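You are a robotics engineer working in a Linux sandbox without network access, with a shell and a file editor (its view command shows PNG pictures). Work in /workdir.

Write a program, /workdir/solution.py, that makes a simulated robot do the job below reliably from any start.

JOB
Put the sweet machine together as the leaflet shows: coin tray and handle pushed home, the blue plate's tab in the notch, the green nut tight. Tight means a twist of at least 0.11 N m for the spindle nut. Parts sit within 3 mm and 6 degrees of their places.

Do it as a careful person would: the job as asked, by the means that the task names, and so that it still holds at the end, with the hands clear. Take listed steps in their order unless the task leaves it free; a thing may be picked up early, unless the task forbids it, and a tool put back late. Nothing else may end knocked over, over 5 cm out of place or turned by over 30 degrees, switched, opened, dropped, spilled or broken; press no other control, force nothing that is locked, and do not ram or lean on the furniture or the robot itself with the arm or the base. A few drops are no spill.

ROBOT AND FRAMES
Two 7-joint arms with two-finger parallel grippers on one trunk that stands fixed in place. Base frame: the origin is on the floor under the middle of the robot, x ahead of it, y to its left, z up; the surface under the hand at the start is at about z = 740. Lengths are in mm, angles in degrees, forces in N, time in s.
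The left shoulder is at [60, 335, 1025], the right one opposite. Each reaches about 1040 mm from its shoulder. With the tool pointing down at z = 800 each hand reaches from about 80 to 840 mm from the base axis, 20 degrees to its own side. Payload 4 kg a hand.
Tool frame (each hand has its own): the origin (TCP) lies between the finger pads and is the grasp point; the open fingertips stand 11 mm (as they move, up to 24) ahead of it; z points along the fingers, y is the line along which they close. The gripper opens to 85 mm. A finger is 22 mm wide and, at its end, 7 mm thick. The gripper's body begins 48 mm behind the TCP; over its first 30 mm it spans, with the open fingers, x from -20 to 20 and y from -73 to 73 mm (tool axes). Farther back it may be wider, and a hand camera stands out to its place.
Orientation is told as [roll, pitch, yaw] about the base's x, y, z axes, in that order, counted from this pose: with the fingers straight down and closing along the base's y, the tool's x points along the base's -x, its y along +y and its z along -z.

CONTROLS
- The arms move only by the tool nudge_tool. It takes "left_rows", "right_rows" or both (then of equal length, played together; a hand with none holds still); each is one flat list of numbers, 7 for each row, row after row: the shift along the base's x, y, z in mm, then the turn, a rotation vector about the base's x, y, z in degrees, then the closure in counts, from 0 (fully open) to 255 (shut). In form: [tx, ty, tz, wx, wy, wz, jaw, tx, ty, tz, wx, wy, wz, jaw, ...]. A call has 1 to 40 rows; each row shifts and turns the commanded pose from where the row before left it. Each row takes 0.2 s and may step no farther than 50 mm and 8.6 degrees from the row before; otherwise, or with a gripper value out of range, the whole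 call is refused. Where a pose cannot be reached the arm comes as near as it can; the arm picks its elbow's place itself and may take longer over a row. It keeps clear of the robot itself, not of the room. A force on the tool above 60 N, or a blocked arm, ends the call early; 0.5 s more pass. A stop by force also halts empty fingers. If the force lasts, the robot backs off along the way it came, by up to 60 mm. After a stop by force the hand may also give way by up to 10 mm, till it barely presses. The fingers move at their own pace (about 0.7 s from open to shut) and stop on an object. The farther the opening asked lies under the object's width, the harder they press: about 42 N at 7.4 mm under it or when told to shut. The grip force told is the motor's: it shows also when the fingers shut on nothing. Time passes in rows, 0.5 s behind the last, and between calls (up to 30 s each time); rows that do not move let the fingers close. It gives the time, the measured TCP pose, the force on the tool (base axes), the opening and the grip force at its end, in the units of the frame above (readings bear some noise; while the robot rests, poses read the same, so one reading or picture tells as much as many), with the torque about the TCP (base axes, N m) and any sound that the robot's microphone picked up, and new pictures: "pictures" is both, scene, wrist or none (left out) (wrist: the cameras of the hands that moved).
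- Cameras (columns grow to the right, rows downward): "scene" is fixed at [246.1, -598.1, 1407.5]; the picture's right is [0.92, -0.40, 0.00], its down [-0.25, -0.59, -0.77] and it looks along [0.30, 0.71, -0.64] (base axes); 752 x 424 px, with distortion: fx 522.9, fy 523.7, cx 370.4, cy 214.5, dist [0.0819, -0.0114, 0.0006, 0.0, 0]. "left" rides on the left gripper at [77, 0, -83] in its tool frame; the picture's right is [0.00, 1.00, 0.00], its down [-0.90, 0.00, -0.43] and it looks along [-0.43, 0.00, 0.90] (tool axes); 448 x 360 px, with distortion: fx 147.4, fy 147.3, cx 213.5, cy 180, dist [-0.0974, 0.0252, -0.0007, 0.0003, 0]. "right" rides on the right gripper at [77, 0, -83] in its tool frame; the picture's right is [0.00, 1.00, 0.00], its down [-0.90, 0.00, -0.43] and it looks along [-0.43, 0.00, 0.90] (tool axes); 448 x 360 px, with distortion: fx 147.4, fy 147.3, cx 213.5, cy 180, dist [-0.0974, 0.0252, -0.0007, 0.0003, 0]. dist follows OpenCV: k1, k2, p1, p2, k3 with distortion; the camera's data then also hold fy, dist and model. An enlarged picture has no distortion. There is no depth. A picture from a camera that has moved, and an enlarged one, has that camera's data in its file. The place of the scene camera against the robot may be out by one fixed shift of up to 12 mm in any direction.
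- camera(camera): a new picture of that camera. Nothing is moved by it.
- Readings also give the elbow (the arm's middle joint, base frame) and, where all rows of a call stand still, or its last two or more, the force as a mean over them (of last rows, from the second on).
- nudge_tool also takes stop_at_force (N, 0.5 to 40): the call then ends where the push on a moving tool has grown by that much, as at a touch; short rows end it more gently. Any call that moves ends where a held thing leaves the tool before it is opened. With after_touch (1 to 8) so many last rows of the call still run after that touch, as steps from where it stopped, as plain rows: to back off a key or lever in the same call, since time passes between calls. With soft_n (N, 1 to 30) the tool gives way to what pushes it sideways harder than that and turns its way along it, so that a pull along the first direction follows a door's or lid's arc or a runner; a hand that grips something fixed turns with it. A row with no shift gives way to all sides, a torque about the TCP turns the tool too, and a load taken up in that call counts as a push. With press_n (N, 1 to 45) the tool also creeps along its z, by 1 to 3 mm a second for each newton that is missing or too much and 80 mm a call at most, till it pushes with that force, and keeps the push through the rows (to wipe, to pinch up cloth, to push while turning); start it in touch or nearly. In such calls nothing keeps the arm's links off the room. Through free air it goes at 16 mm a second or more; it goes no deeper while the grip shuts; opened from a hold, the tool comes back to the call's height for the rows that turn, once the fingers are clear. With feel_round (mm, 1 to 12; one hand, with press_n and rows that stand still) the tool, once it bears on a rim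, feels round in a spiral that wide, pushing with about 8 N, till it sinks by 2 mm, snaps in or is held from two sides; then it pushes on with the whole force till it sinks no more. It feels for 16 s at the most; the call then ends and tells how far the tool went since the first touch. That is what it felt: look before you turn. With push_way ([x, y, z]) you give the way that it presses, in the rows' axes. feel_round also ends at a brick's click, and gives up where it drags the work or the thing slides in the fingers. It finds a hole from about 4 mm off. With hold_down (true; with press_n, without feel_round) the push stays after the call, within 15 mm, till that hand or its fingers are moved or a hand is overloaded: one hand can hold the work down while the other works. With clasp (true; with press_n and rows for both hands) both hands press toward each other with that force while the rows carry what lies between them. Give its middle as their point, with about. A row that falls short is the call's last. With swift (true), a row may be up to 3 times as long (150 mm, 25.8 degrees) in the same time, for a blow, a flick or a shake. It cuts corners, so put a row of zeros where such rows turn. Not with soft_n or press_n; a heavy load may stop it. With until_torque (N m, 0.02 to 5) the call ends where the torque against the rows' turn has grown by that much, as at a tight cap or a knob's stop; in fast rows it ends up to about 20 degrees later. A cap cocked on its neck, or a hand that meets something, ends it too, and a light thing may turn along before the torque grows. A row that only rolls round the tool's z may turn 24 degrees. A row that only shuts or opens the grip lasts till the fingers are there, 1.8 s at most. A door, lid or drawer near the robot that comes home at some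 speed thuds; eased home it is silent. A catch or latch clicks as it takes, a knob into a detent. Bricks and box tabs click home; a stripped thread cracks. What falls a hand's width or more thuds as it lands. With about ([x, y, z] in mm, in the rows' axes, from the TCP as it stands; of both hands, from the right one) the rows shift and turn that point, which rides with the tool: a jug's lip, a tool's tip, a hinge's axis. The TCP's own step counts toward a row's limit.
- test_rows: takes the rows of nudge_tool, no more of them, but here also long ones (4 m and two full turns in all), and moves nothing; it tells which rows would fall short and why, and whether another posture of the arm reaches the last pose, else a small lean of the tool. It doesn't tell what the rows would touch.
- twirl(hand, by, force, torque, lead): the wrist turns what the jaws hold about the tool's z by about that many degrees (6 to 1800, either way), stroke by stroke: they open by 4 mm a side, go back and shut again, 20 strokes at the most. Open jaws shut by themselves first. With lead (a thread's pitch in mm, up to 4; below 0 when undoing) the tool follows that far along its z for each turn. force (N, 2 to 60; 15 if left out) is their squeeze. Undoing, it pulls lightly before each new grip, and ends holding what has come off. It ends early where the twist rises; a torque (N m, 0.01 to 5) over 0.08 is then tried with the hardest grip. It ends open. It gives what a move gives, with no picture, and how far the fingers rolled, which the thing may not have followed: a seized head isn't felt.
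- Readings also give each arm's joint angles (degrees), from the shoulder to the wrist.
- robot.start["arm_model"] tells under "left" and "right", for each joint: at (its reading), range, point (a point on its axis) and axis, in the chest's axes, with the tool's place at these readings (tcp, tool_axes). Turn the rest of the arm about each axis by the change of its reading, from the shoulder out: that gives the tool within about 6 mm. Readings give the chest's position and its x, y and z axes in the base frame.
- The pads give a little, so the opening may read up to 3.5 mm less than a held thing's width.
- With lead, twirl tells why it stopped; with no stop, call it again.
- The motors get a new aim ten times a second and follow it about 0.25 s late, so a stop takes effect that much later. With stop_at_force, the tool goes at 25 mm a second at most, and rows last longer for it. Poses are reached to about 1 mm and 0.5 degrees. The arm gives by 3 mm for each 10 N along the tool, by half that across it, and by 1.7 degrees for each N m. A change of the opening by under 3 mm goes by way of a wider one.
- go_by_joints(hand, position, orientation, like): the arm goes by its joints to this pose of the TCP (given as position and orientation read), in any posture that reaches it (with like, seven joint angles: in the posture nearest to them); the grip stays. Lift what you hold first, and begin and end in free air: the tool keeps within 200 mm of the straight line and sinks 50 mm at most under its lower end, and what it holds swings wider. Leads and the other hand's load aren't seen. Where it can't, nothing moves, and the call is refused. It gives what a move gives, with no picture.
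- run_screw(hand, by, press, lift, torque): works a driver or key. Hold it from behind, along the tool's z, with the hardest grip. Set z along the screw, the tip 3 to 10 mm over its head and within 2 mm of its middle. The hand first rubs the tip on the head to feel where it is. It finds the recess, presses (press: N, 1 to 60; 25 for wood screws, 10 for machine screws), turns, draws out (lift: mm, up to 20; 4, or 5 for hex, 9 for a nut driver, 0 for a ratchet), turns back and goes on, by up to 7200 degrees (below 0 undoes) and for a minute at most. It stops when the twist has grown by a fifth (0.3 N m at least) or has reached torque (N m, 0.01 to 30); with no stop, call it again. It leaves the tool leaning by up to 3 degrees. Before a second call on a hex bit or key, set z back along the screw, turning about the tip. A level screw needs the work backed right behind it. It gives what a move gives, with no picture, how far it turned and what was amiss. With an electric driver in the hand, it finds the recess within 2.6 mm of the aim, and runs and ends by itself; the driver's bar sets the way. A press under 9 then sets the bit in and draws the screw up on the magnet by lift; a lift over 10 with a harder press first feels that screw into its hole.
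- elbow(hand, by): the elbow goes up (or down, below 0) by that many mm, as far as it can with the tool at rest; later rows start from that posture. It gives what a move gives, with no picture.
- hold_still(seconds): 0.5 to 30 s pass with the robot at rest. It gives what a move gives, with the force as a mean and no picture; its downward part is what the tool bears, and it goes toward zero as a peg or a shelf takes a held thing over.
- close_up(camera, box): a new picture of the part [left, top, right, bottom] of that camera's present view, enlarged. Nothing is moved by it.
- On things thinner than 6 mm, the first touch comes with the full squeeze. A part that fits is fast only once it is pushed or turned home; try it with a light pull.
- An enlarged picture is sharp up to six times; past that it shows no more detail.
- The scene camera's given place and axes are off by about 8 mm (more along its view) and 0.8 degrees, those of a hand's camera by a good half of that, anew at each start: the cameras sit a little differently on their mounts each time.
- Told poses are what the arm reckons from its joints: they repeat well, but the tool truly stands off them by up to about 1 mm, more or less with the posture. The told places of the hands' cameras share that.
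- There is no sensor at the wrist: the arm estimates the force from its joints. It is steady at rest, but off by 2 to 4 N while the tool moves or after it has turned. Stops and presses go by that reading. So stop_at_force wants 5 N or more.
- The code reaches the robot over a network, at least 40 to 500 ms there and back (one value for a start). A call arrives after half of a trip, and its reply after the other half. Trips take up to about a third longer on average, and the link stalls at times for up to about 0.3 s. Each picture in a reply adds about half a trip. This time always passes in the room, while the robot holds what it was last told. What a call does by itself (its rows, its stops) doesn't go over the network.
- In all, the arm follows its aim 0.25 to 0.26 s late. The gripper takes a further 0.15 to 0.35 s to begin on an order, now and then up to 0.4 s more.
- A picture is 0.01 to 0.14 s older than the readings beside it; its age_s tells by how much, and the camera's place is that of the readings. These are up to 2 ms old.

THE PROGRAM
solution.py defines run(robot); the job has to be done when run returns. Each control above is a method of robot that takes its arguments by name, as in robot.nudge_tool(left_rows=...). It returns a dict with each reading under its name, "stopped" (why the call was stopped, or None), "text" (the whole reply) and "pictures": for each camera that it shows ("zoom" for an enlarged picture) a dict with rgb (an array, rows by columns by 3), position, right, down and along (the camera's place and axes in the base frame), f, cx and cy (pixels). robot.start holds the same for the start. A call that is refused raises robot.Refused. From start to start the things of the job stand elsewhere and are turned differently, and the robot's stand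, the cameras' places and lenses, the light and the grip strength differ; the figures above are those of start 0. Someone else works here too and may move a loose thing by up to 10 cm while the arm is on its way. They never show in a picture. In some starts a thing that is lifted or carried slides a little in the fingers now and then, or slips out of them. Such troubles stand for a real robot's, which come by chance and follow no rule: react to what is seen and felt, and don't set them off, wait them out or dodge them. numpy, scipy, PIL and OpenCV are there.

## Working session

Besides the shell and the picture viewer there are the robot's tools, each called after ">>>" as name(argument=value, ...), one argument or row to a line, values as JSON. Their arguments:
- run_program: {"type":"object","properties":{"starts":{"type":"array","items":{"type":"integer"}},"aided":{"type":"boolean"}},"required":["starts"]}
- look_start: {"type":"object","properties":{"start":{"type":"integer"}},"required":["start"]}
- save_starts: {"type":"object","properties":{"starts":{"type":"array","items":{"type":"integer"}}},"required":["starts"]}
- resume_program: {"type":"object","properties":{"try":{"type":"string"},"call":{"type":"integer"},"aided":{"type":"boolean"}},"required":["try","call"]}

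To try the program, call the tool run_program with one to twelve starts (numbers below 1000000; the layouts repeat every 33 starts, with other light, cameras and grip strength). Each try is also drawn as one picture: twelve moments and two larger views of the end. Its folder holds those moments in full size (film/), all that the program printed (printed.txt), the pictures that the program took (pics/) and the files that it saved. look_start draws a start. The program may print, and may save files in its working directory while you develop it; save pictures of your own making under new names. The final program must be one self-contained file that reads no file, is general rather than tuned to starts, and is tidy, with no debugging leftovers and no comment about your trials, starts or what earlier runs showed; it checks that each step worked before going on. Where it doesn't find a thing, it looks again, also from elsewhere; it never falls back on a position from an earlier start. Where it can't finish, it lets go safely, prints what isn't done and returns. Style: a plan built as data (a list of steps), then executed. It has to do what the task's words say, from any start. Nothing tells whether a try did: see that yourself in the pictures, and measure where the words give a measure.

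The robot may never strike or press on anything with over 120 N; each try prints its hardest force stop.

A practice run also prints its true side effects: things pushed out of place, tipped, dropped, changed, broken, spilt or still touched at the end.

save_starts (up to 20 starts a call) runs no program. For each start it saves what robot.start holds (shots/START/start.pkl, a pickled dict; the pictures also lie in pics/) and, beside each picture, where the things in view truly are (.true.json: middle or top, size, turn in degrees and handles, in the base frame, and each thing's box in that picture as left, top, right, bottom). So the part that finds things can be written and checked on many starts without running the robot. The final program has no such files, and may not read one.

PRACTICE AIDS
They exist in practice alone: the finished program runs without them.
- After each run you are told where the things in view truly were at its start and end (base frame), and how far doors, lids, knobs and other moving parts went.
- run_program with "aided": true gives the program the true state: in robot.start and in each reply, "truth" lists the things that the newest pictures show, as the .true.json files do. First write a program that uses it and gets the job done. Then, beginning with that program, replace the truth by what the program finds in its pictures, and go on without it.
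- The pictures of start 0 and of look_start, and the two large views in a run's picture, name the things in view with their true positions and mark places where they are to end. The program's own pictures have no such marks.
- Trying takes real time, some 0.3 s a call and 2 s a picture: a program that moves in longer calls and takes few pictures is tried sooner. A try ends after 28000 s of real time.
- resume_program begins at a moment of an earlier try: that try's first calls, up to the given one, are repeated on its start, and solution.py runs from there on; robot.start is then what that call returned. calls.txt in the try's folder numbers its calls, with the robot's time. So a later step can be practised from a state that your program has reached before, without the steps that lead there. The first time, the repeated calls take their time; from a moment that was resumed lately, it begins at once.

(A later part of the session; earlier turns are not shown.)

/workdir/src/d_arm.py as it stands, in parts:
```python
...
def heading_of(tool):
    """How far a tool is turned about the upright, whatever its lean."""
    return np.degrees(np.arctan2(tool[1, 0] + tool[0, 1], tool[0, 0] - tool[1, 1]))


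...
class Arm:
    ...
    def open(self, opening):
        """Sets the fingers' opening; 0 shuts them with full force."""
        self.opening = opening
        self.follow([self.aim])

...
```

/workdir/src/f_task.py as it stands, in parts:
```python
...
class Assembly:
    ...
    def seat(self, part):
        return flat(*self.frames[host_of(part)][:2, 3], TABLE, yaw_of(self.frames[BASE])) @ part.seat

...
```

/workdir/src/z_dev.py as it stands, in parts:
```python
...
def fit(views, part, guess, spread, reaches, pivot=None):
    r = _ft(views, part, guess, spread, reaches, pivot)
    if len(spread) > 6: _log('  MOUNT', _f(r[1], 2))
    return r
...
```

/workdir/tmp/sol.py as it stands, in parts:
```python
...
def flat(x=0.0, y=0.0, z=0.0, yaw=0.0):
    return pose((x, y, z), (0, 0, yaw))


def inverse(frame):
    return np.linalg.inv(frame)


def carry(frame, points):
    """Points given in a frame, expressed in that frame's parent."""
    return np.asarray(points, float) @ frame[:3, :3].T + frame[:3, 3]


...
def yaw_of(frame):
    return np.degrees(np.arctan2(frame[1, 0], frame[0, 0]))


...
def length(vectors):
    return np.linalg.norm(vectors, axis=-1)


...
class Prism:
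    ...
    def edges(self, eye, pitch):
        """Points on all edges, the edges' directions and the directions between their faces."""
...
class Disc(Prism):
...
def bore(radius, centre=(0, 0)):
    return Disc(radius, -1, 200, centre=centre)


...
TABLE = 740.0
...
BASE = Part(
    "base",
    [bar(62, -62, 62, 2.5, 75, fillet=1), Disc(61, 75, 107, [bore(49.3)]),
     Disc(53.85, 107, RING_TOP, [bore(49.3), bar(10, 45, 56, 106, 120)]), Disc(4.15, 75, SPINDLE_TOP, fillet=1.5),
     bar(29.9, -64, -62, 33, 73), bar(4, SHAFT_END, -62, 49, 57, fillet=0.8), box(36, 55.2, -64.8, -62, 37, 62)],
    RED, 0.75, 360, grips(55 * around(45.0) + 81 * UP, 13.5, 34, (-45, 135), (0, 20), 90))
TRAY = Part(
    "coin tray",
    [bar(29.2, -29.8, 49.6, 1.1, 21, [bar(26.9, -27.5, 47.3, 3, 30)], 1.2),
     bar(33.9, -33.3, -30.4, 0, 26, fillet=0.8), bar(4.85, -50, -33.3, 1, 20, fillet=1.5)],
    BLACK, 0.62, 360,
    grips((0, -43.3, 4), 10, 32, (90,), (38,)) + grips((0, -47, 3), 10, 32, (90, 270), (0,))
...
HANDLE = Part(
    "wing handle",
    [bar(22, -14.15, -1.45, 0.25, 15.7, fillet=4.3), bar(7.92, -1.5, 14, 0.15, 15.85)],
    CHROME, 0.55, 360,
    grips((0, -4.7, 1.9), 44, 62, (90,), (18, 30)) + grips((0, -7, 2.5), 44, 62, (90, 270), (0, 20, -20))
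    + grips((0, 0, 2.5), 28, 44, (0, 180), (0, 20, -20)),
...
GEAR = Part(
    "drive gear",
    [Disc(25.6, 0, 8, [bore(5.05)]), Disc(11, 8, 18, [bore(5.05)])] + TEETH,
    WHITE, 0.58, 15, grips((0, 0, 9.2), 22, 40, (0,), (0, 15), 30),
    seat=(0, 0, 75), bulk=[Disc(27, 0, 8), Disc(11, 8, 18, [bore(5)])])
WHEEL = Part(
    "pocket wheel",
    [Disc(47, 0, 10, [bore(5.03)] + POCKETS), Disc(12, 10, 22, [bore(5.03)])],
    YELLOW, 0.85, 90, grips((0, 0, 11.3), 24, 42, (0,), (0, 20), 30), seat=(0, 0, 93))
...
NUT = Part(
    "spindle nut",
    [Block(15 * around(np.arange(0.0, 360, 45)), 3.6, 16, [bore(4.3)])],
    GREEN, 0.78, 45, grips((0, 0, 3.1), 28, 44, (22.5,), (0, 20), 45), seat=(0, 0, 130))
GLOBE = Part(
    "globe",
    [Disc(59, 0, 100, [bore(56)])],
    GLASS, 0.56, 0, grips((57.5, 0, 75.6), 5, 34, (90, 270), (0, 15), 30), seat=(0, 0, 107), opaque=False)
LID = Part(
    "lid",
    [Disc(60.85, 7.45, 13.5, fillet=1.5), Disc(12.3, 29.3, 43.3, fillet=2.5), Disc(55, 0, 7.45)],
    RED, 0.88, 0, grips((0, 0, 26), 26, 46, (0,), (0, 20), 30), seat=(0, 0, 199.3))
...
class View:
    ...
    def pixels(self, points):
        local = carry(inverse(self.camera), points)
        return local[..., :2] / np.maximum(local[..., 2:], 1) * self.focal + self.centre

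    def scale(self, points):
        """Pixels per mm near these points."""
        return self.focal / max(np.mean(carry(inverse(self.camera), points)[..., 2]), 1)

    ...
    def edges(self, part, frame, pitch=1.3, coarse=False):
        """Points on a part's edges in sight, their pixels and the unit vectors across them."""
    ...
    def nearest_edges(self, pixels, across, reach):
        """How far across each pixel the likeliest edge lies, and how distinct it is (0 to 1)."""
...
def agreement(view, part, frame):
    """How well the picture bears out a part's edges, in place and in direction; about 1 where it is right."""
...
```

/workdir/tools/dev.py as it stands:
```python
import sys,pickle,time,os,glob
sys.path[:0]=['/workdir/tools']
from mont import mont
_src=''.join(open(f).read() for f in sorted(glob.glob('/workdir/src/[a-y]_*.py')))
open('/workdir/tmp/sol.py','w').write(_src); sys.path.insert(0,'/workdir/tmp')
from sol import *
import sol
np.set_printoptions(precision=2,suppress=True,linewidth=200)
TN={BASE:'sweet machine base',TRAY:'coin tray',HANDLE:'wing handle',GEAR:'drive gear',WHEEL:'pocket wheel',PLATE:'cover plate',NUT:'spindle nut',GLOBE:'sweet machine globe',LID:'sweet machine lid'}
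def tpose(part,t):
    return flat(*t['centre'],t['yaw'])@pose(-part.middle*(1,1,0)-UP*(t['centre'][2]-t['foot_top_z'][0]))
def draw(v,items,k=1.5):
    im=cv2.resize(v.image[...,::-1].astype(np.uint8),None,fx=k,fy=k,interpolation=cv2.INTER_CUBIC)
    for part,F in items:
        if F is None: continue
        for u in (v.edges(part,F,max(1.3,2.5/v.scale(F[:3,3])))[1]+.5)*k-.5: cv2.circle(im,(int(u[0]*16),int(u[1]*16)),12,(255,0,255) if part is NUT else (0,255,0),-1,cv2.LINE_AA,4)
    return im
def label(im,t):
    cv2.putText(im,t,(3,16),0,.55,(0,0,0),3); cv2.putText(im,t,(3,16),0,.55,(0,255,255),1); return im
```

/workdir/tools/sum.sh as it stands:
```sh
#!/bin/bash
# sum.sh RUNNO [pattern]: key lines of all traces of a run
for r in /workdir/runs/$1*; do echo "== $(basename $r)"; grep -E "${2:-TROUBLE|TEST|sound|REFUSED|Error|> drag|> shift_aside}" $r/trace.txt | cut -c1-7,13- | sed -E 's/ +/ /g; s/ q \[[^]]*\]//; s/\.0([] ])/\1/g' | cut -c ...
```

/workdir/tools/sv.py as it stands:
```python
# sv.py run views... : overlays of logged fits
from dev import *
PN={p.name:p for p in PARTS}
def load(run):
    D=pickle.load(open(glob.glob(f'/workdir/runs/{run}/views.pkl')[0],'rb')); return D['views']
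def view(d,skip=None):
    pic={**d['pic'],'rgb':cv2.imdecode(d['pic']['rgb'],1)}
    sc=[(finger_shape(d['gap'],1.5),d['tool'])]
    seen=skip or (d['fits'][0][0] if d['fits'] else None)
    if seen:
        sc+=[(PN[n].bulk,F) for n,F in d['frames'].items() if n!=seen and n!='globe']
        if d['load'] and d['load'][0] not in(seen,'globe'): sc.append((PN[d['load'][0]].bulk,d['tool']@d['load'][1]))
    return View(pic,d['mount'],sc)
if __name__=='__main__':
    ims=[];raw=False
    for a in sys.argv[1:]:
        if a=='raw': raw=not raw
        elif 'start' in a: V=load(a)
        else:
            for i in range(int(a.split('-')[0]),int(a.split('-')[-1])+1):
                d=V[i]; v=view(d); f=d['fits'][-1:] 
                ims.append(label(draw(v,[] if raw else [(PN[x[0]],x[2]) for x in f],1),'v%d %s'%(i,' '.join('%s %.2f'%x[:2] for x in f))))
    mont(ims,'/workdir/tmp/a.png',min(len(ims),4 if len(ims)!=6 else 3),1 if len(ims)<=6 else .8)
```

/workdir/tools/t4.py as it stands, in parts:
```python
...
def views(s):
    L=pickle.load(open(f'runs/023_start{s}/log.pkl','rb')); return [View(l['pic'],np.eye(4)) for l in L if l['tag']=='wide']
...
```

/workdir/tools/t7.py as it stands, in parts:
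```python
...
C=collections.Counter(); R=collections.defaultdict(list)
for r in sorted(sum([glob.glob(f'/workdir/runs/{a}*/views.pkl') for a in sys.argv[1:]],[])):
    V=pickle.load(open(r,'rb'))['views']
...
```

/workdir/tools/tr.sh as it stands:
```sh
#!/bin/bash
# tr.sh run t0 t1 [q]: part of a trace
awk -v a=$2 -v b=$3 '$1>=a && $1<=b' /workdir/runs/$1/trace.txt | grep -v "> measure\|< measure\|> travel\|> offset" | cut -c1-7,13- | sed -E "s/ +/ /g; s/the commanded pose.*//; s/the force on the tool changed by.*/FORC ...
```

>>> run_program(
  starts=[11,18,19,2,3,4],
  aided=true,
)

```text
start 11: the program ran to its end; ended at 708 s after 426 calls; force stops 0; side effects: none; picture: runs/032_start11/film.png
truly, at the start (base frame, mm): sweet machine base middle [655.0, -2.0, 813.0], turned -87.0 degrees; coin tray middle [486.0, -69.0, 753.0], turned 155.0 degrees; wing handle middle [359.0, -65.0, 748.0], turned -71.0 degrees; drive gear middle [376.0, 99.0, 749.0], turned -113.0 degrees; pocket wheel middle [491.0, 69.0, 751.0], turned -80.0 degrees; cover plate middle [497.0, -228.0, 747.0], turned -104.0 degrees; sweet machine globe middle [670.0, 151.0, 790.0], turned 5.0 degrees; sweet machine lid middle [637.0, -159.0, 761.0], turned 74.0 degrees; spindle nut middle [355.0, -137.0, 748.0], turned -42.0 degrees; square post middle [540.0, 280.0, 841.0], turned -90.0 degrees; square post middle [620.0, 280.0, 841.0], turned -90.0 degrees; brass thumb nut middle [435.0, 250.0, 748.0], turned 90.0 degrees; small soy sauce bottle middle [585.0, -360.0, 801.0], turned 3.0 degrees; brass thumb nut middle [400.0, 310.0, 748.0], turned 90.0 degrees; bottle cap middle [482.0, -380.0, 749.0], turned 90.0 degrees; post block middle [580.0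, 280.0, 754.0], turned -90.0 degrees
truly, at the end (base frame, mm): sweet machine base middle [655.0, -2.0, 813.0], turned -87.0 degrees; coin tray middle [633.0, -5.0, 758.0], turned -87.0 degrees; wing handle middle [585.0, -6.0, 792.0], turned -86.0 degrees; drive gear middle [665.0, -1.0, 824.0], turned -106.0 degrees; pocket wheel middle [665.0, -1.0, 844.0], turned -87.0 degrees; cover plate middle [683.0, 0.0, 862.0], turned -88.0 degrees; sweet machine globe middle [663.0, -1.0, 897.0], turned 3.0 degrees; sweet machine lid middle [662.0, -1.0, 960.0], turned 75.0 degrees; spindle nut middle [664.0, -1.0, 878.0], turned -41.0 degrees; peg hook middle [467.0, 517.0, 769.0], turned -90.0 degrees; peg hook middle [467.0, 451.0, 769.0], turned -90.0 degrees; small cooking oil bottle middle [585.0, -435.0, 801.0], turned -16.0 degrees; bottle cap middle [482.0, -500.0, 749.0], turned 90.0 degrees; peg hook middle [467.0, 583.0, 769.0], turned -90.0 degrees; bottle cap middle [494.0, -440.0, 749.0], turned 90.0 degrees; hook rest middle [495.0, 550.0, 754.0], turned -90.0 degrees
put the cover plate on, its tab in the notch: the cover plate is not firm in the fingers
The sweet machine is put together.
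t 707.9 real 651 views 106

start 18: the program ran to its end; ended at 758 s after 388 calls; force stops 0; side effects: none; picture: runs/032_start18/film.png
truly, at the start (base frame, mm): sweet machine base middle [642.0, -35.0, 813.0], turned -116.0 degrees; coin tray middle [467.0, -62.0, 753.0], turned -176.0 degrees; wing handle middle [461.0, 46.0, 748.0], turned 51.0 degrees; drive gear middle [388.0, 49.0, 749.0], turned -8.0 degrees; pocket wheel middle [503.0, 144.0, 751.0], turned 173.0 degrees; cover plate middle [451.0, -231.0, 747.0], turned 63.0 degrees; sweet machine globe middle [631.0, 134.0, 790.0], turned -89.0 degrees; sweet machine lid middle [591.0, -229.0, 762.0], turned 88.0 degrees; spindle nut middle [379.0, -35.0, 748.0], turned -85.0 degrees; square post middle [540.0, 280.0, 841.0], turned -90.0 degrees; square post middle [620.0, 280.0, 841.0], turned -90.0 degrees; brass thumb nut middle [435.0, 250.0, 748.0], turned 90.0 degrees; brass thumb nut middle [400.0, 310.0, 748.0], turned 90.0 degrees; small soy sauce bottle middle [585.0, -360.0, 801.0], turned 3.0 degrees; post block middle [580.0, 280.0, 754.0], turned -90.0 degrees; peg hook middle [467.0, 451.0, 769.0], turned -90.0 degrees
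truly, at the end (base frame, mm): sweet machine base middle [642.0, -35.0, 813.0], turned -116.0 degrees; coin tray middle [622.0, -24.0, 758.0], turned -116.0 degrees; wing handle middle [579.0, -4.0, 792.0], turned -116.0 degrees; drive gear middle [650.0, -39.0, 824.0], turned -16.0 degrees; pocket wheel middle [650.0, -39.0, 844.0], turned -117.0 degrees; cover plate middle [667.0, -48.0, 862.0], turned -118.0 degrees; sweet machine globe middle [649.0, -39.0, 897.0], turned -92.0 degrees; sweet machine lid middle [649.0, -39.0, 960.0], turned 91.0 degrees; spindle nut middle [650.0, -39.0, 878.0], turned -71.0 degrees; peg hook middle [467.0, 517.0, 769.0], turned -90.0 degrees; peg hook middle [467.0, 451.0, 769.0], turned -90.0 degrees; small cooking oil bottle middle [585.0, -435.0, 801.0], turned -16.0 degrees; bottle cap middle [482.0, -500.0, 749.0], turned 90.0 degrees; peg hook middle [467.0, 583.0, 769.0], turned -90.0 degrees; bottle cap middle [494.0, -440.0, 749.0], turned 90.0 degrees; hook rest middle [495.0, 550.0, 754.0], turned -90.0 degrees
The sweet machine is put together.
t 757.7 real 643 views 97

start 19: the program ran to its end; ended at 625 s after 383 calls; force stops 0; side effects: none; picture: runs/032_start19/film.png
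truly, at the start (base frame, mm): sweet machine base middle [659.0, 116.0, 813.0], turned 84.0 degrees; coin tray middle [499.0, 88.0, 753.0], turned -59.0 degrees; wing handle middle [529.0, 192.0, 748.0], turned 163.0 degrees; drive gear middle [408.0, 247.0, 749.0], turned -139.0 degrees; pocket wheel middle [554.0, 318.0, 751.0], turned -90.0 degrees; cover plate middle [530.0, -54.0, 747.0], turned 145.0 degrees; sweet machine globe middle [720.0, 311.0, 790.0], turned -5.0 degrees; sweet machine lid middle [674.0, -31.0, 761.0], turned -88.0 degrees; spindle nut middle [428.0, -54.0, 748.0], turned 66.0 degrees; square post middle [590.0, 430.0, 841.0], turned -90.0 degrees; small soy sauce bottle middle [635.0, -210.0, 801.0], turned 3.0 degrees; bottle cap middle [532.0, -230.0, 749.0], turned 90.0 degrees; brass thumb nut middle [485.0, 400.0, 748.0], turned 90.0 degrees; bottle cap middle [544.0, -290.0, 749.0], turned 90.0 degrees; small cooking oil bottle middle [635.0, -285.0, 801.0], turned -16.0 degrees; square post middle [670.0, 430.0, 841.0], turned -90.0 degrees
truly, at the end (base frame, mm): sweet machine base middle [652.0, 139.0, 813.0], turned -51.0 degrees; coin tray middle [634.0, 125.0, 758.0], turned -50.0 degrees; wing handle middle [598.0, 94.0, 792.0], turned -51.0 degrees; drive gear middle [659.0, 145.0, 824.0], turned -145.0 degrees; pocket wheel middle [660.0, 145.0, 844.0], turned -50.0 degrees; cover plate middle [674.0, 157.0, 862.0], turned -53.0 degrees; sweet machine globe middle [659.0, 144.0, 897.0], turned -28.0 degrees; sweet machine lid middle [660.0, 144.0, 960.0], turned -76.0 degrees; spindle nut middle [659.0, 145.0, 878.0], turned 85.0 degrees; square post middle [590.0, 430.0, 841.0], turned -90.0 degrees; brass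 thumb nut middle [450.0, 460.0, 748.0], turned 90.0 degrees; peg hook middle [517.0, 601.0, 769.0], turned -90.0 degrees; brass thumb nut middle [485.0, 400.0, 748.0], turned 90.0 degrees; square post middle [670.0, 430.0, 841.0], turned -90.0 degrees; bottle cap middle [544.0, -410.0, 749.0], turned 90.0 degrees; bottle cap middle [532.0, -350.0, 749.0], turned 90.0 degrees
The sweet machine is put together.
t 624.8 real 577 views 101

start 2: the program ran to its end; ended at 835 s after 403 calls; force stops 0; side effects: none; picture: runs/032_start2/film.png
truly, at the start (base frame, mm): sweet machine base middle [749.0, 89.0, 813.0], turned 90.0 degrees; coin tray middle [492.0, 77.0, 753.0], turned 108.0 degrees; wing handle middle [626.0, -48.0, 748.0], turned -74.0 degrees; drive gear middle [457.0, 289.0, 749.0], turned 114.0 degrees; pocket wheel middle [590.0, 236.0, 751.0], turned -99.0 degrees; cover plate middle [515.0, -40.0, 747.0], turned 10.0 degrees; sweet machine globe middle [767.0, 262.0, 790.0], turned -93.0 degrees; sweet machine lid middle [735.0, -114.0, 761.0], turned -176.0 degrees; spindle nut middle [611.0, 47.0, 748.0], turned -60.0 degrees; square post middle [640.0, 380.0, 841.0], turned -90.0 degrees; brass thumb nut middle [500.0, 410.0, 748.0], turned 90.0 degrees; brass thumb nut middle [535.0, 350.0, 748.0], turned 90.0 degrees; square post middle [720.0, 380.0, 841.0], turned -90.0 degrees; peg hook middle [567.0, 551.0, 769.0], turned -90.0 degrees; post block middle [680.0, 380.0, 754.0], turned -90.0 degrees; peg hook middle [567.0, 617.0, 769.0], turned -90.0 degrees
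truly, at the end (base frame, mm): sweet machine base middle [696.0, 111.0, 813.0], turned -39.0 degrees; coin tray middle [682.0, 92.0, 758.0], turned -39.0 degrees; wing handle middle [651.0, 56.0, 792.0], turned -39.0 degrees; drive gear middle [701.0, 117.0, 824.0], turned 106.0 degrees; pocket wheel middle [702.0, 118.0, 844.0], turned -128.0 degrees; cover plate middle [713.0, 132.0, 862.0], turned -40.0 degrees; sweet machine globe middle [701.0, 117.0, 897.0], turned -105.0 degrees; sweet machine lid middle [702.0, 116.0, 960.0], turned 176.0 degrees; spindle nut middle [701.0, 118.0, 878.0], turned -39.0 degrees; brass thumb nut middle [500.0, 410.0, 748.0], turned 90.0 degrees; square post middle [640.0, 380.0, 841.0], turned -90.0 degrees; peg hook middle [567.0, 551.0, 769.0], turned -90.0 degrees; bottle cap middle [594.0, -460.0, 749.0], turned 90.0 degrees; bottle cap middle [582.0, -400.0, 749.0], turned 90.0 degrees; peg hook middle [567.0, 617.0, 769.0], turned -90.0 degrees; brass thumb nut middle [535.0, 350.0, 748.0], turned 90.0 degrees
The sweet machine is put together.
t 834.3 real 670 views 100

start 3: the program ran to its end; ended at 940 s after 506 calls; force stops 0; side effects: none; picture: runs/032_start3/film.png
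truly, at the start (base frame, mm): sweet machine base middle [680.0, -71.0, 813.0], turned -97.0 degrees; coin tray middle [415.0, -207.0, 753.0], turned 92.0 degrees; wing handle middle [500.0, -116.0, 748.0], turned 106.0 degrees; drive gear middle [441.0, 32.0, 749.0], turned -1.0 degrees; pocket wheel middle [543.0, 87.0, 751.0], turned -83.0 degrees; cover plate middle [536.0, -218.0, 747.0], turned -122.0 degrees; sweet machine globe middle [697.0, 104.0, 790.0], turned -76.0 degrees; sweet machine lid middle [694.0, -242.0, 761.0], turned -96.0 degrees; spindle nut middle [430.0, -283.0, 748.0], turned 54.0 degrees; square post middle [590.0, 230.0, 841.0], turned -90.0 degrees; square post middle [670.0, 230.0, 841.0], turned -90.0 degrees; brass thumb nut middle [485.0, 200.0, 748.0], turned 90.0 degrees; brass thumb nut middle [450.0, 260.0, 748.0], turned 90.0 degrees; post block middle [630.0, 230.0, 754.0], turned -90.0 degrees; small soy sauce bottle middle [635.0, -410.0, 801.0], turned 3.0 degrees; peg hook middle [517.0, 401.0, 769.0], turned -90.0 degrees
truly, at the end (base frame, mm): sweet machine base middle [679.0, -71.0, 813.0], turned -97.0 degrees; coin tray middle [657.0, -68.0, 758.0], turned -97.0 degrees; wing handle middle [609.0, -62.0, 792.0], turned -97.0 degrees; drive gear middle [688.0, -71.0, 824.0], turned -12.0 degrees; pocket wheel middle [688.0, -71.0, 844.0], turned -98.0 degrees; cover plate middle [707.0, -74.0, 862.0], turned -98.0 degrees; sweet machine globe middle [687.0, -72.0, 897.0], turned -87.0 degrees; sweet machine lid middle [687.0, -71.0, 960.0], turned -74.0 degrees; spindle nut middle [688.0, -72.0, 878.0], turned 38.0 degrees; peg hook middle [517.0, 467.0, 769.0], turned -90.0 degrees; peg hook middle [517.0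, 533.0, 769.0], turned -90.0 degrees; hook bar middle [422.0, 500.0, 753.0], turned -90.0 degrees; peg hook middle [517.0, 401.0, 769.0], turned -90.0 degrees; bottle cap middle [544.0, -490.0, 749.0], turned 90.0 degrees; hook rest middle [545.0, 500.0, 754.0], turned -90.0 degrees; bottle cap middle [532.0, -430.0, 749.0], turned 90.0 degrees
measure the left camera's mount: the left camera's views of the pocket wheel disagree
push the coin tray home: stopped in row 6 (left hand): the force on the tool changed by as much as was asked; the commanded pose now lies on the row's line, as far along as the tool got
put the drive gear on the spindle: the drive gear is not firm in the fingers
The sweet machine is put together.
t 940.3 real 794 views 144

start 4: the program ran to its end; ended at 869 s after 500 calls; force stops 0; side effects: none; picture: runs/032_start4/film.png
truly, at the start (base frame, mm): sweet machine base middle [747.0, 25.0, 813.0], turned -113.0 degrees; coin tray middle [485.0, -69.0, 753.0], turned 34.0 degrees; wing handle middle [584.0, -15.0, 748.0], turned 113.0 degrees; drive gear middle [529.0, 57.0, 749.0], turned 5.0 degrees; pocket wheel middle [589.0, 194.0, 751.0], turned -93.0 degrees; cover plate middle [571.0, -208.0, 747.0], turned 136.0 degrees; sweet machine globe middle [733.0, 216.0, 790.0], turned -88.0 degrees; sweet machine lid middle [725.0, -138.0, 761.0], turned -90.0 degrees; spindle nut middle [600.0, -91.0, 748.0], turned -94.0 degrees; square post middle [640.0, 330.0, 841.0], turned -90.0 degrees; brass thumb nut middle [535.0, 300.0, 748.0], turned 90.0 degrees; brass thumb nut middle [500.0, 360.0, 748.0], turned 90.0 degrees; bottle cap middle [582.0, -330.0, 749.0], turned 90.0 degrees; small soy sauce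 bottle middle [685.0, -310.0, 801.0], turned 3.0 degrees; square post middle [720.0, 330.0, 841.0], turned -90.0 degrees; bottle cap middle [594.0, -390.0, 749.0], turned 90.0 degrees
truly, at the end (base frame, mm): sweet machine base middle [664.0, 64.0, 813.0], turned -117.0 degrees; coin tray middle [644.0, 74.0, 758.0], turned -117.0 degrees; wing handle middle [601.0, 96.0, 792.0], turned -117.0 degrees; drive gear middle [673.0, 60.0, 824.0], turned -1.0 degrees; pocket wheel middle [673.0, 60.0, 844.0], turned -117.0 degrees; cover plate middle [689.0, 52.0, 862.0], turned -118.0 degrees; sweet machine globe middle [672.0, 59.0, 897.0], turned -87.0 degrees; sweet machine lid middle [673.0, 59.0, 960.0], turned -57.0 degrees; spindle nut middle [673.0, 60.0, 878.0], turned -71.0 degrees; peg hook middle [567.0, 501.0, 769.0], turned -90.0 degrees; peg hook middle [567.0, 567.0, 769.0], turned -90.0 degrees; hook bar middle [472.0, 600.0, 753.0], turned -90.0 degrees; bottle cap middle [582.0, -450.0, 749.0], turned 90.0 degrees; bottle cap middle [594.0, -510.0, 749.0], turned 90.0 degrees; brass thumb nut middle [500.0, 360.0, 748.0], turned 90.0 degrees; square post middle [640.0, 330.0, 841.0], turned -90.0 degrees
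push the coin tray home: the coin tray does not go in
The sweet machine is put together.
t 868.5 real 717 views 119
```

```bash
cd /workdir/tools && cat > off.py <<'EOF'
# final offsets (truth) in the base's frame, and globe/lid offsets in the releasing tool's axes
from sv import *
for r in sorted(sum([glob.glob(f'/workdir/runs/{a}*/views.pkl') for a in sys.argv[1:]],[])):
    V=pickle.load(open(r,'rb'))['views']; T=V[-1]['truth']; c=lambda p:np.array(T[TN[p]]['centre'])
    if c(LID)[2]<950: continue
    B=flat(*np.mean([c(GEAR),c(WHEEL),c(NUT)],0)[:2],0,T[TN[BASE]]['yaw']); o=[]
    for p in (TRAY,HANDLE): o.append('%s %s'%(p.name[-4:],np.round(carry(inverse(B),c(p))[:2],1)))
    for p in (GLOBE,LID):
        i=[k for k,d in enumerate(V) if d['load'] and d['load'][0]==p.name][-1]; R=V[i]['tool']
        R=flat(yaw=heading_of(R))[:3,:3]; f=V[i+1]['fits'][0][2]; g=V[i]['tool']@V[i]['load'][1]
        o.append('%s%s true %s seen %s side %d gap %.1f'%(p.name,V[i]['side'][0],np.round((c(p)-B[:3,3])@R,1)[:2],np.round((f-V[i]['frames']['base'])[:3,3]@R,1)[:2],((g-V[i]['tool'])[:3,3]@R)[1],V[i]['gap']))
    print(r.split('/')[3].replace('_start','/'),' | '.join(o))
EOF
python3 off.py 028 029 030 032 | sed -E 's/ +/ /g'; ./sum.sh 032 "TROUBLE|TEST|sound|REFUSED|Error|unwind" 130 | head -40
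```

```text
028/0 tray [ -1.3 -31.5] | ndle [ 0.4 -79.7] | globel true [ 0.5 -0.9] seen [-0. 0.] side 56 gap 4.3 | lidr true [-1.8 -1.6] seen [-0.1 1.9] side 1 gap 25.6
028/1 tray [ 0.9 -32.3] | ndle [ 0.4 -79.7] | glober true [0.8 0.9] seen [0. 0.] side -58 gap 4.4 | lidr true [0.2 1.2] seen [0.5 1.2] side -1 gap 26.0
028/4 tray [ 0.7 -31.6] | ndle [-12.1 -86.8] | globel true [ 0.3 -0. ] seen [-0.1 0. ] side 56 gap 5.2 | lidr true [-1.5 -0.6] seen [-0.1 -0.4] side 0 gap 26.0
028/5 tray [ -0.8 -32.4] | ndle [ 0.3 -80.1] | glober true [0.8 0.9] seen [-0.1 -0. ] side -55 gap 4.8 | lidr true [0.1 1. ] seen [0.1 1.7] side 0 gap 25.6
029/13 tray [ 0.7 -32.5] | ndle [ 0.5 -79.6] | globel true [ 1. -0.4] seen [-0.1 0. ] side 57 gap 4.8 | lidr true [-1.7 -0.1] seen [-1.1 -2.3] side 0 gap 25.6
029/15 tray [ -0.3 -32.9] | ndle [ -1.1 -79.7] | globel true [ 0.3 -0.9] seen [-0.1 0. ] side 57 gap 4.5 | lidr true [0. 0.] seen [-1.8 -1.2] side 0 gap 25.5
029/6 tray [ 1.6 -32. ] | ndle [ -1. -80.2] | globel true [ 0.9 -0.5] seen [-0. 0.1] side 57 gap 4.7 | lidr true [-2.3 0.7] seen [-3.2 1.5] side 0 gap 25.7
029/8 tray [ 2. -32.9] | ndle [ 0.9 -80. ] | globel true [ 0.4 -0.9] seen [-0.1 -0. ] side 57 gap 4.8 | lidr true [ 0.6 -1.6] seen [-0.2 -1.6] side 0 gap 25.7
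030/10 tray [ -0.5 -32. ] | ndle [ 0.1 -80. ] | globel true [ 1.4 -1. ] seen [-0.6 0.1] side 57 gap 4.9 | lidr true [-1.5 -0.7] seen [-2.6 -1. ] side -1 gap 25.5
030/11 tray [ -1.2 -33. ] | ndle [ 0.2 -80.1] | globel true [ 0.4 -1.4] seen [ 0.3 -0.9] side 57 gap 4.8 | lidl true [ 2. -2.4] seen [ 2. -1.6] side 0 gap 25.5
030/12 tray [ -0.6 -32. ] | ndle [ 0.5 -79.4] | glober true [ 0.3 -1. ] seen [0.2 0.5] side 57 gap 5.3 | lidr true [ 2.1 -1.1] seen [1.8 0.5] side 0 gap 25.1
030/14 tray [ -0.5 -32.7] | ndle [ 0.2 -80.5] | globel true [-0.5 -0.5] seen [-0.4 -0.3] side 56 gap 5.2 | lidl true [ 0.9 -0.5] seen [ 0.9 -0.3] side 0 gap 25.5
030/16 tray [ 0.9 -32.4] | ndle [ -0.2 -79.5] | globel true [-0.2 -1. ] seen [-1.5 0.5] side 57 gap 4.8 | lidr true [-0.8 0.6] seen [-0.2 -0.8] side 0 gap 26.0
030/17 tray [ 0.1 -31.8] | ndle [ -0.2 -79.8] | globel true [ 0.9 -1.1] seen [0.4 0.1] side 57 gap 4.5 | lidl true [ 0.2 -1.4] seen [ 0.6 -1.5] side 0 gap 25.5
032/11 tray [ 2.3 -31.8] | ndle [ 0.8 -79.8] | globel true [-0.9 -1.4] seen [-0.3 -0.3] side 57 gap 4.8 | lidl true [-2.4 -1.2] seen [-2.6 -0.9] side 0 gap 24.4
032/18 tray [ -1.2 -31.7] | ndle [ -0.3 -79.2] | glober true [0.1 1. ] seen [0.3 0.2] side -56 gap 5.2 | lidr true [-0.9 -0.5] seen [-1.8 0.6] side 0 gap 25.6
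032/19 tray [ -0.4 -32.3] | ndle [ 1. -79.8] | globel true [ 0.9 -0.5] seen [-0.4 0.4] side 56 gap 5.2 | lidl true [ 0.5 -1.1] seen [ 0.5 -0.5] side 0 gap 24.4
032/2 tray [ 1.1 -32.1] | ndle [ -0.3 -79.6] | globel true [ 0.7 -0.2] seen [-0.3 0.2] side 56 gap 4.8 | lidl true [ 1.6 -0.9] seen [ 1.3 -1. ] side 0 gap 25.5
032/3 tray [ 0.5 -31.2] | ndle [ 0.4 -79.5] | glober true [-0.8 0.9] seen [-0.4 0.3] side -56 gap 4.8 | lidr true [-1. 0.2] seen [-1.6 0.4] side -1 gap 25.2
032/4 tray [ 0.7 -32.2] | ndle [ 0.6 -80.5] | globel true [ 1. -1.] seen [-0.1 0.7] side 56 gap 5.2 | lidr true [-0.5 -0.8] seen [ 1.1 -1.2] side 0 gap 25.5
== 032_start11
 165.7 112 > unwind
 302 205 TROUBLE the cover plate is not firm in the fingers
== 032_start18
 87.3 55 > unwind
 254.6 136 > unwind
== 032_start19
== 032_start2
== 032_start3
 60.5 38 TROUBLE the left camera's views of the pocket wheel disagree
 245.9 149 TROUBLE stopped in row 6 (left hand): the force on the tool changed by as much as was asked; the commanded pose now lie
 424.9 252 TROUBLE the drive gear is not firm in the fingers
== 032_start4
 258.8 167 TROUBLE the coin tray does not go in
 269 174 > unwind
```

```bash
cd /workdir/tools && cat refine.py | head -60; R=032_start11; python3 sv.py $R $(grep -E "FIT.* (lid|globe)" ../runs/$R/trace.txt | sed -E 's/.*FIT v([0-9]+).*/\1/' | uniq | tail -8)
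```

```text
from sv import *
import vis0
def refine(items,f,d,sig=.3,opaque=True,reaches=(1,1,.7,.5,.4,.3)):
    # items: (View, frame, sigmas6)
    vs=[]
    for v,F,s in items:
        o=vis0.View.__new__(vis0.View); o.im=v.image; o.rgb=v.image.astype(np.uint8); o.f=v.focal; o.c=v.centre; o.T=v.camera; vs.append(o)
    k=len(d)
    def build(x):
        S=f(*x[:k]); return [(S,inverse(v.camera)@F@pose(x[k+6*i:k+6*i+3],x[k+6*i+3:k+6*i+6])) for i,(v,F,s) in enumerate(items)]
    x=vis0.bundle(vs,build,list(d)+[0]*6*len(vs),list(np.broadcast_to(sig,k))+[q for it in items for q in it[2]],reaches,opaque)
    print(dict(zip(f.__code__.co_varnames,x[:k].round(2).tolist()))); print(x[k:].reshape(-1,6).T[:3])
    return [vis0.draw(v,*b,opaque=opaque) for v,b in zip(vs,build(x))]
D0=pose([.7,1.37,-8.5],[.12,.15,0])
def old(run,idx): 
    L=pickle.load(open(f'/workdir/runs/{run}/log.pkl','rb')); return [View(L[i]['pic'],D0) for i in idx]
TAB=(1,1,.1,1e-4,1e-4,2)
if __name__=='__main__':
    V=load('024_start0')
    it=[(v,flat(451.7,34.2,740,-26),TAB) for v in old('004_start0',range(11,15))]+[(view(V[i]),V[i]['fits'][-1][2],TAB) for i in(48,50)]+[(view(V[49]),V[49]['tool']@V[49]['load'][1],(1,1,.2,.3,1e-4,1))]
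    def handle(y0,y1,z0,z1,fil,sw,h,end): return [bar(22,y0,y1,z0,z1,fillet=fil),bar(sw,-1.5,end,8-h,8+h)]
    ims=refine(it,handle,[-13.6,-1.4,0.3,15.7,4.5,7.9,7.9,14],[.5,.5,.3,.3,1,.3,.1,.01])
    mont([i[130:-130,220:-220] for i in ims],'tmp/a.png',4,1)
```

View /workdir/tmp/a.png

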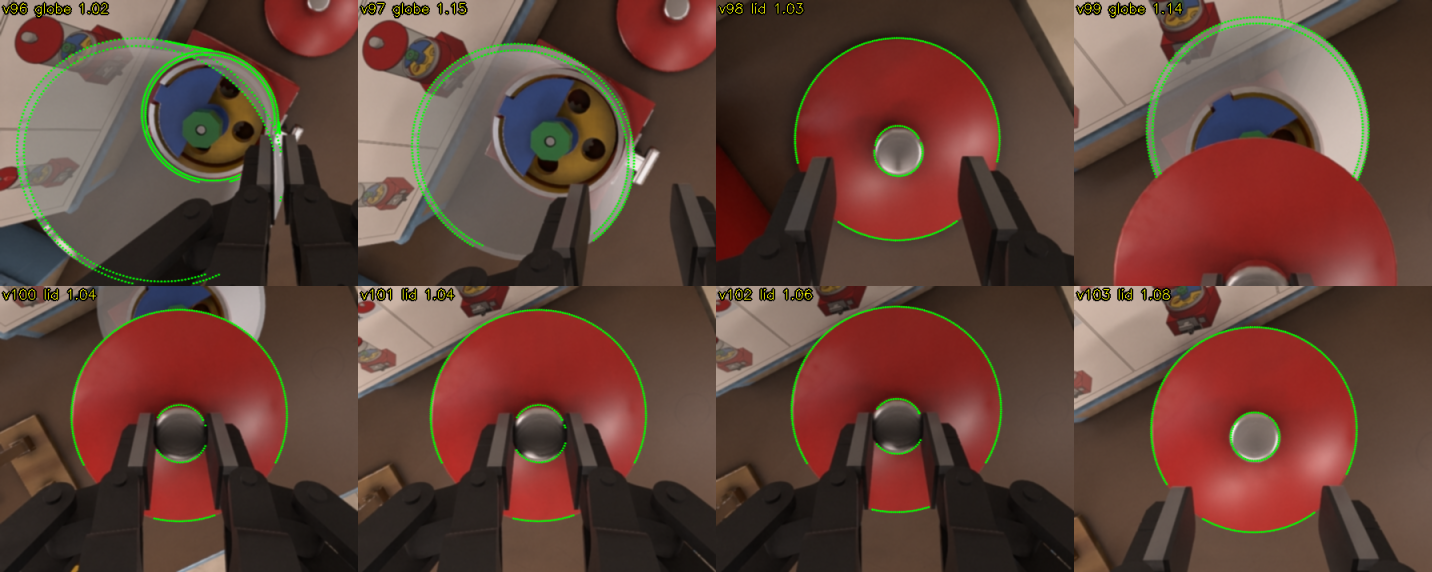

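```bash
cd /workdir/tools && ./tr.sh 032_start11 645 695 | grep -vE "FIT.*base|> (face|seating|is_home|verify|draw_back)|<" | cut -c1-170 | tail -42; for r in ../runs/03[02]*; do grep -E "HELD (lid)" $r/trace.txt | head -2 | tail -1 | sed -E 's/.*HELD//'| tr '\n' ' '; done; echo; for r in ../runs/03[02]*; do grep -E "HELD (globe)" $r/trace.txt | head -2 | tail -1 | sed -E 's/.*HELD//'| tr '\n' ' '; done
```

```text
 645.7 383 . n l 5 [0.1 -0.2 -0.1] -> [658 1.7 1003.4] [-0.1 19.5 153] e [0.8 0.6 1.5] F [0 0 -2] Tz 0.06 g 24.4 31 
 647.3 384 . n l 5 [-0.8 -0.6 -1.5] -> [656.4 1 1001.9] [-0.1 19.5 153] e [-0.8 -0.1 0] F [-1 -1 -3] Tz 0.16 g 24.4 31 
 648.9 385 . n l 5 [0.8 0.1 -0] -> [658 1.5 1002.4] [-0.1 19.5 153] e [0.8 0.4 0.5] F [-1 1 -0] Tz 0.03 g 24.4 31 
 650.5 386 . n l 5 [-0.8 -0.4 -7] -> [656.4 1 995.8] [0 19.7 153.2] e [-0.8 -0.1 0.4] F [-2 2 0] Tz 0.12 g 24.4 31 
 651.7 387 . n l 3 [0 0 -6] {saf12} -> [656.4 1.5 995.4] [0.2 19.9 153.2] e [-0.8 0.4 6] F [-4 2 8] Tz 0.01 g 24.4 30 
 653.5 388 . n l 5 [0 0 12.5] -> [656.3 0.6 1001.5] [-0.1 19.5 153] e [-0.9 -0.5 -0.4] F [1 0 -2] Tz -0.07 g 24.4 31 
 655.1 389 . n l 5 [-0.8 0.4 0] -> [656.4 0.8 1001.1] [-0.1 19.5 153] e [-0 -0.7 -0.8] F [2 1 0] Tz -0.13 g 24.4 31 
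 656.7 390 . n l 5 [0 0.7 0.8] -> [656.2 1.8 1001.9] [-0.1 19.5 153] e [-0.2 0.3 0] F [2 -1 -1] Tz -0.14 g 24.4 31 
 658.3 391 . n l 5 [0.2 -0.3 -6.5] -> [656.6 1.7 995.6] [0 19.5 153.1] e [0.2 0.2 0.2] F [-0 0 -1] Tz -0.05 g 24.4 30 
 659.5 392 . n l 3 [0 0 -6] {saf12} -> [657 1.8 995.3] [0.2 19.8 153.1] e [0.6 0.3 5.9] F [-0 0 6] Tz 0.01 g 24.4 31 
 661.1 393 . n l 5 [0 0 12.5] -> [655.8 1.6 1002] [-0.1 19.5 153] e [-0.6 0.1 0.1] F [1 -1 -4] Tz -0.08 g 24.4 31 
 662.7 394 . n l 5 [1.6 -0.8 0] -> [657.5 0.4 1002] [-0.1 19.5 153] e [-0.5 -0.3 0.1] F [2 -0 -2] Tz 0.02 g 24.4 31 
 664.5 395 . n l 5 [0.5 0.3 -0.1] -> [658.6 0.8 1002.4] [-0.1 19.5 153] e [0.6 0.1 0.5] F [-2 -0 -1] Tz 0.15 g 24.4 31 
 666.9 396 . n l 5 [-0.6 -0.1 -0.5] -> [657.7 1.2 1001.2] [-0.1 19.6 153.1] e [-0.3 0.5 -0.7] F [1 0 0] Tz 0.06 g 24.4 31 
 668.2 397 . n l 4 [0.3 -0.5 -5.8] -> [657.6 1.1 999] [-0.2 19.6 153.1] e [-0.4 0.4 3.6] F [-1 2 4] Tz 0.09 g 24.4 31 
 669.5 398 . n l 3 [0 0 6.5] -> [658.5 0.1 1001.6] [-0.1 19.5 153] e [0.5 -0.6 -0.3] F [2 1 -1] Tz -0.09 g 24.4 31 
 671.1 399 . n l 5 [-1.2 -0.3 0] -> [657.2 0.1 1001.8] [-0.1 19.6 153.1] e [0.4 -0.3 -0.1] F [1 1 1] Tz 0.05 g 24.4 31 
 672.7 400 . n l 5 [-0.4 0.3 -6.4] -> [656.3 0.8 995.8] [-0.1 19.5 153] e [-0.5 0.4 0.4] F [0 0 -1] Tz 0.16 g 24.4 30 
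 673.9 401 . n l 3 [0 0 -6] {saf12} -> [656.3 1 995.7] [0 19.8 153] e [-0.5 0.6 6.3] F [-4 4 8] Tz -0.09 g 24.4 31 
 675.5 402 . n l 5 [0 0 12.5] -> [656.4 0.4 1001.3] [-0.1 19.5 153] e [-0.4 0 -0.6] F [-2 -2 -0] Tz 0.01 g 24.4 31 
 677.1 403 . n l 5 [0.7 1.4 -0] -> [657.6 2 1001.3] [-0.1 19.5 153] e [0 0.2 -0.6] F [0 2 -1] Tz -0.15 g 24.4 31 
 678.5 404 . n l 4 [-0 -0.2 -5.9] -> [657.5 1.6 995.8] [-0.1 19.6 153.1] e [-0.1 -0.2 0.4] F [0 1 -1] Tz -0.09 g 24.4 30 
 679.7 405 . n l 3 [0 0 -6] {saf12} -> [657.4 1.7 995.6] [0 19.9 153.1] e [-0.2 -0.1 6.2] F [-2 2 7] Tz -0.06 g 24.4 31 
 681.3 406 . n l 5 [0 0 12.5] -> [657 1.7 1001.1] [-0.1 19.5 153] e [-0.6 -0.1 -0.8] F [-2 1 -1] Tz -0.08 g 24.4 31 
 681.3 407 FIT v102 lid 1.06 [666 -2.2 945.5] y3.7 l0.5 n1 TRUE d[-0 0.8] y75 l0 z945
 681.3 407 HELD lid [0.38 -0.49 4.98] [0.2 0.9 -0.6]
 683.4 408 . n l 6 [-4 1.3 4.1] -> [653.8 2.6 1006] [0 18.8 153.1] e [0.2 -0.5 0.1] F [-1 -0 -1] Tz -0.05 g 24.4 30 
 685 409 . n l 5 [-0.2 0.5 -0.1] -> [653.7 3.6 1006.2] [0 18.8 153.1] e [0.1 0.5 0.3] F [-2 1 -1] Tz -0.09 g 24.4 31 
 686.7 410 . n l 5 [-0.1 -0.5 -0.3] -> [653.3 2.4 1005.6] [0 18.8 153.1] e [-0.3 -0.7 -0.3] F [-1 3 1] Tz -0.25 g 24.4 31 
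 688.5 411 . n l 5 [0.3 0.7 -6.2] -> [653.5 3.3 998.8] [0 18.8 153.1] e [-0.1 0.2 -0.6] F [-1 2 0] Tz -0.03 g 24.4 30 
 689.7 412 . n l 3 [0 0 -6] {saf12} -> [652.7 3.5 995.7] [0 19.1 153] e [-0.9 0.4 2.3] F [-1 -0 3] Tz 0.03 g 24.4 30 
 689.7 412 > let_go
 690.7 413 . n l 2 [-0.9 0.4 2.3] -> [652.3 4 995.7] [0 19 153] e [-0.4 0.5 0] F [3 -2 -1] Tz 0.04 g 24.4 31 
 692 414 . n l 1 [0 0 0] -> [652.3 4 995.6] [0 19 153] e [-0.4 0.5 -0.1] F [1 -1 -2] Tz 0.03 g 46.5 0 
 694 415 . n l 7 [-15.9 8.3 52] -> [636.8 12 1047.4] [0 19.1 153] e [0 0.2 -0.3] F [1 -2 -2] Tz -0.07 g 46.5 0 
 694 416 FIT v103 lid 1.08 [661.6 -0.3 939.7] y3.6 l0.5 n1 TRUE d[-0.4 0.7] y75 l0 z939
 694 416 VERIFY lid [-1.4 -2 0.4] [0.2 0.5 90.3] 0.9
 694 416 > keep_home wing handle
 lid [-1.33 1.09 -1.04] [-0.2 0.6 0.4]  lid [-0.05 -0.09 -0.55] [0.1 0.5 -0.2]  lid [-0.77 -0.51 1.34] [-0.0 0.6 0.0]  lid [0.30 0.63 -0.52] [-0.0 0.2 -0.0]  lid [1.65 0.02 -0.24] [0.1 -0.7 -0.2]  lid [0.28 -0.13 0.53] [-0.0 0.1 0.1]  lid [-0.85 -0.59 0.30] [0.2 0.5 -0.5]  lid [-0.13 0.46 -0.02] [0.0 0.3 -0.1]  lid [0.10 0.46 5.28] [0.6 -1.5 -1.8]  lid [-0.03 0.30 0.15] [-0.2 0.9 0.4]  lid [-0.83 1.50 0.51] [0.6 -1.0 -1.8]  lid [0.94 -1.18 -0.24] [0.5 0.9 -1.3] 
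 globe [-0.16 -0.01 -0.32] [-0.2 1.0 1.3]  globe [3.07 -0.79 -1.01] [1.4 4.4 -3.9]  globe [-3.34 -0.13 3.67] [0.3 -0.1 -0.7]  globe [-2.92 -0.12 -2.50] [0.6 -0.1 -1.3]  globe [-2.59 0.57 3.28] [-0.3 0.5 1.2]  globe [1.45 0.45 -0.68] [-0.6 3.3 1.4]  globe [-3.88 0.47 -0.98] [0.1 0.4 -1.1]  globe [-4.54 -0.12 -2.00] [-0.1 -0.1 0.7]  globe [0.03 0.97 -0.38] [-0.1 0.8 -1.2]  globe [-0.80 0.64 0.13] [-0.2 0.7 -1.0]  globe [-4.08 -0.39 -2.02] [-0.4 0.1 1.1]  globe [-0.34 1.29 -0.89] [-0.2 0.9 -0.8] 
```

```bash
cd /workdir/tools && cat > ref2.py <<'EOF'
from sv import *
def collect(name,runs,kinds):
    it=[]
    for r in sorted(sum([glob.glob(f'/workdir/runs/{a}*/views.pkl') for a in runs],[])):
        V=pickle.load(open(r,'rb'))['views']
        for i,d in enumerate(V):
            f=[x for x in d['fits'] if x[0]==name and x[1]>.8]
            if not f or np.allclose(d['mount'],np.eye(4)): continue
            F=f[-1][2]; v=view(d); held=d['load'] and d['load'][0]==name
            if held or length(v.camera[:3,3]-F[:3,3])>520: continue
            z=TABLE if F[2,3]<760 else TABLE+PN[name].seat[2,3]
            if abs(F[2,3]-z)>4 or d['truth'][TN[PN[name]]]['tilt']>0: continue
            it.append((v,flat(*F[:2,3],z,yaw_of(F)),z>760))
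    return it
def refine(it,part,f,x0,sig):
    x=np.array(x0,float); k=len(x); fr=[F for _,F,_ in it]
    import copy
    def P(x): p=copy.copy(part); p.shape=f(*x); return p
    for reach in (1.2,1,.8,.6,.5,.5):
        A=np.diag(1/np.square(sig)); b=-A@(x-x0); p=P(x); ps=[P(x+.02*e) for e in np.eye(k)]; zs=[]
        for n,(v,F,seated) in enumerate(it):
            fr[n]=F=fit([v],p,fr[n],(5,5,.01,.01,.01,5),(reach,))[0]
            pts,pix,ac=v.edges(p,F); s=v.scale(pts); span=max(1.5,reach*s); off,w=v.nearest_edges(pix,ac,span)
            from scipy.spatial import cKDTree
            J=[]
            for q in ps:
                p2,x2,_=v.edges(q,F); dd,j=cKDTree(p2).query(pts); J.append(np.where(dd<.1,np.sum((x2[j]-pix)*ac,1)/.02,0))
            for e in np.eye(3): J.append(np.sum((v.pixels(pts+.02*e)-pix)*ac,1)/.02)
            J=np.array(J).T; w=w/(1+(off/span/.5)**2)**2/max(1,.3*s)**2*.1
            H=(J.T*w)@J+np.diag([0]*k+[.01,.01,1/.4**2]); g=(J.T*w)@off
            S=H[:k,k:]@np.linalg.inv(H[k:,k:]); A+=H[:k,:k]-S@H[k:,:k]; b+=g[:k]-S@g[k:]
        x=x+np.linalg.solve(A,b)
    print(dict(zip(f.__code__.co_varnames,x.round(2).tolist())),len(it),'score',np.mean([agreement(v,part,F) for v,F,_ in it]).round(3),np.mean([agreement(v,P(x),F) for (v,_,_),F in zip(it,fr)]).round(3))
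    return P(x),fr
if __name__=='__main__':
    it=collect('globe',['030','032'],0)
    refine(it,GLOBE,lambda ro,ri,h,lo:[Disc(ro,lo,h,[bore(ri)])],[58,55,100,0],[1,1,.3,.3])
    it=collect('lid',['030','032'],0)
    refine(it,LID,lambda r,z0,z1,f1,kr,k0,k1,f2:[Disc(r,z0,z1,fillet=f1),Disc(kr,k0,k1,fillet=f2),Disc(52,0,z0)],[60.85,7.45,13.5,1.5,12.3,29.3,43.3,2.5],[1,1,1,.5,1,1,.5,.5])
EOF
python3 ref2.py
```

```text
{'ro': 58.15, 'ri': 54.64, 'h': 100.34, 'lo': 0.1} 54 score 0.783 1.432
{'r': 60.86, 'z0': 7.82, 'z1': 13.65, 'f1': 1.5, 'kr': 12.62, 'k0': 28.03, 'k1': 43.11, 'f2': 2.4} 47 score 1.041 1.059
```

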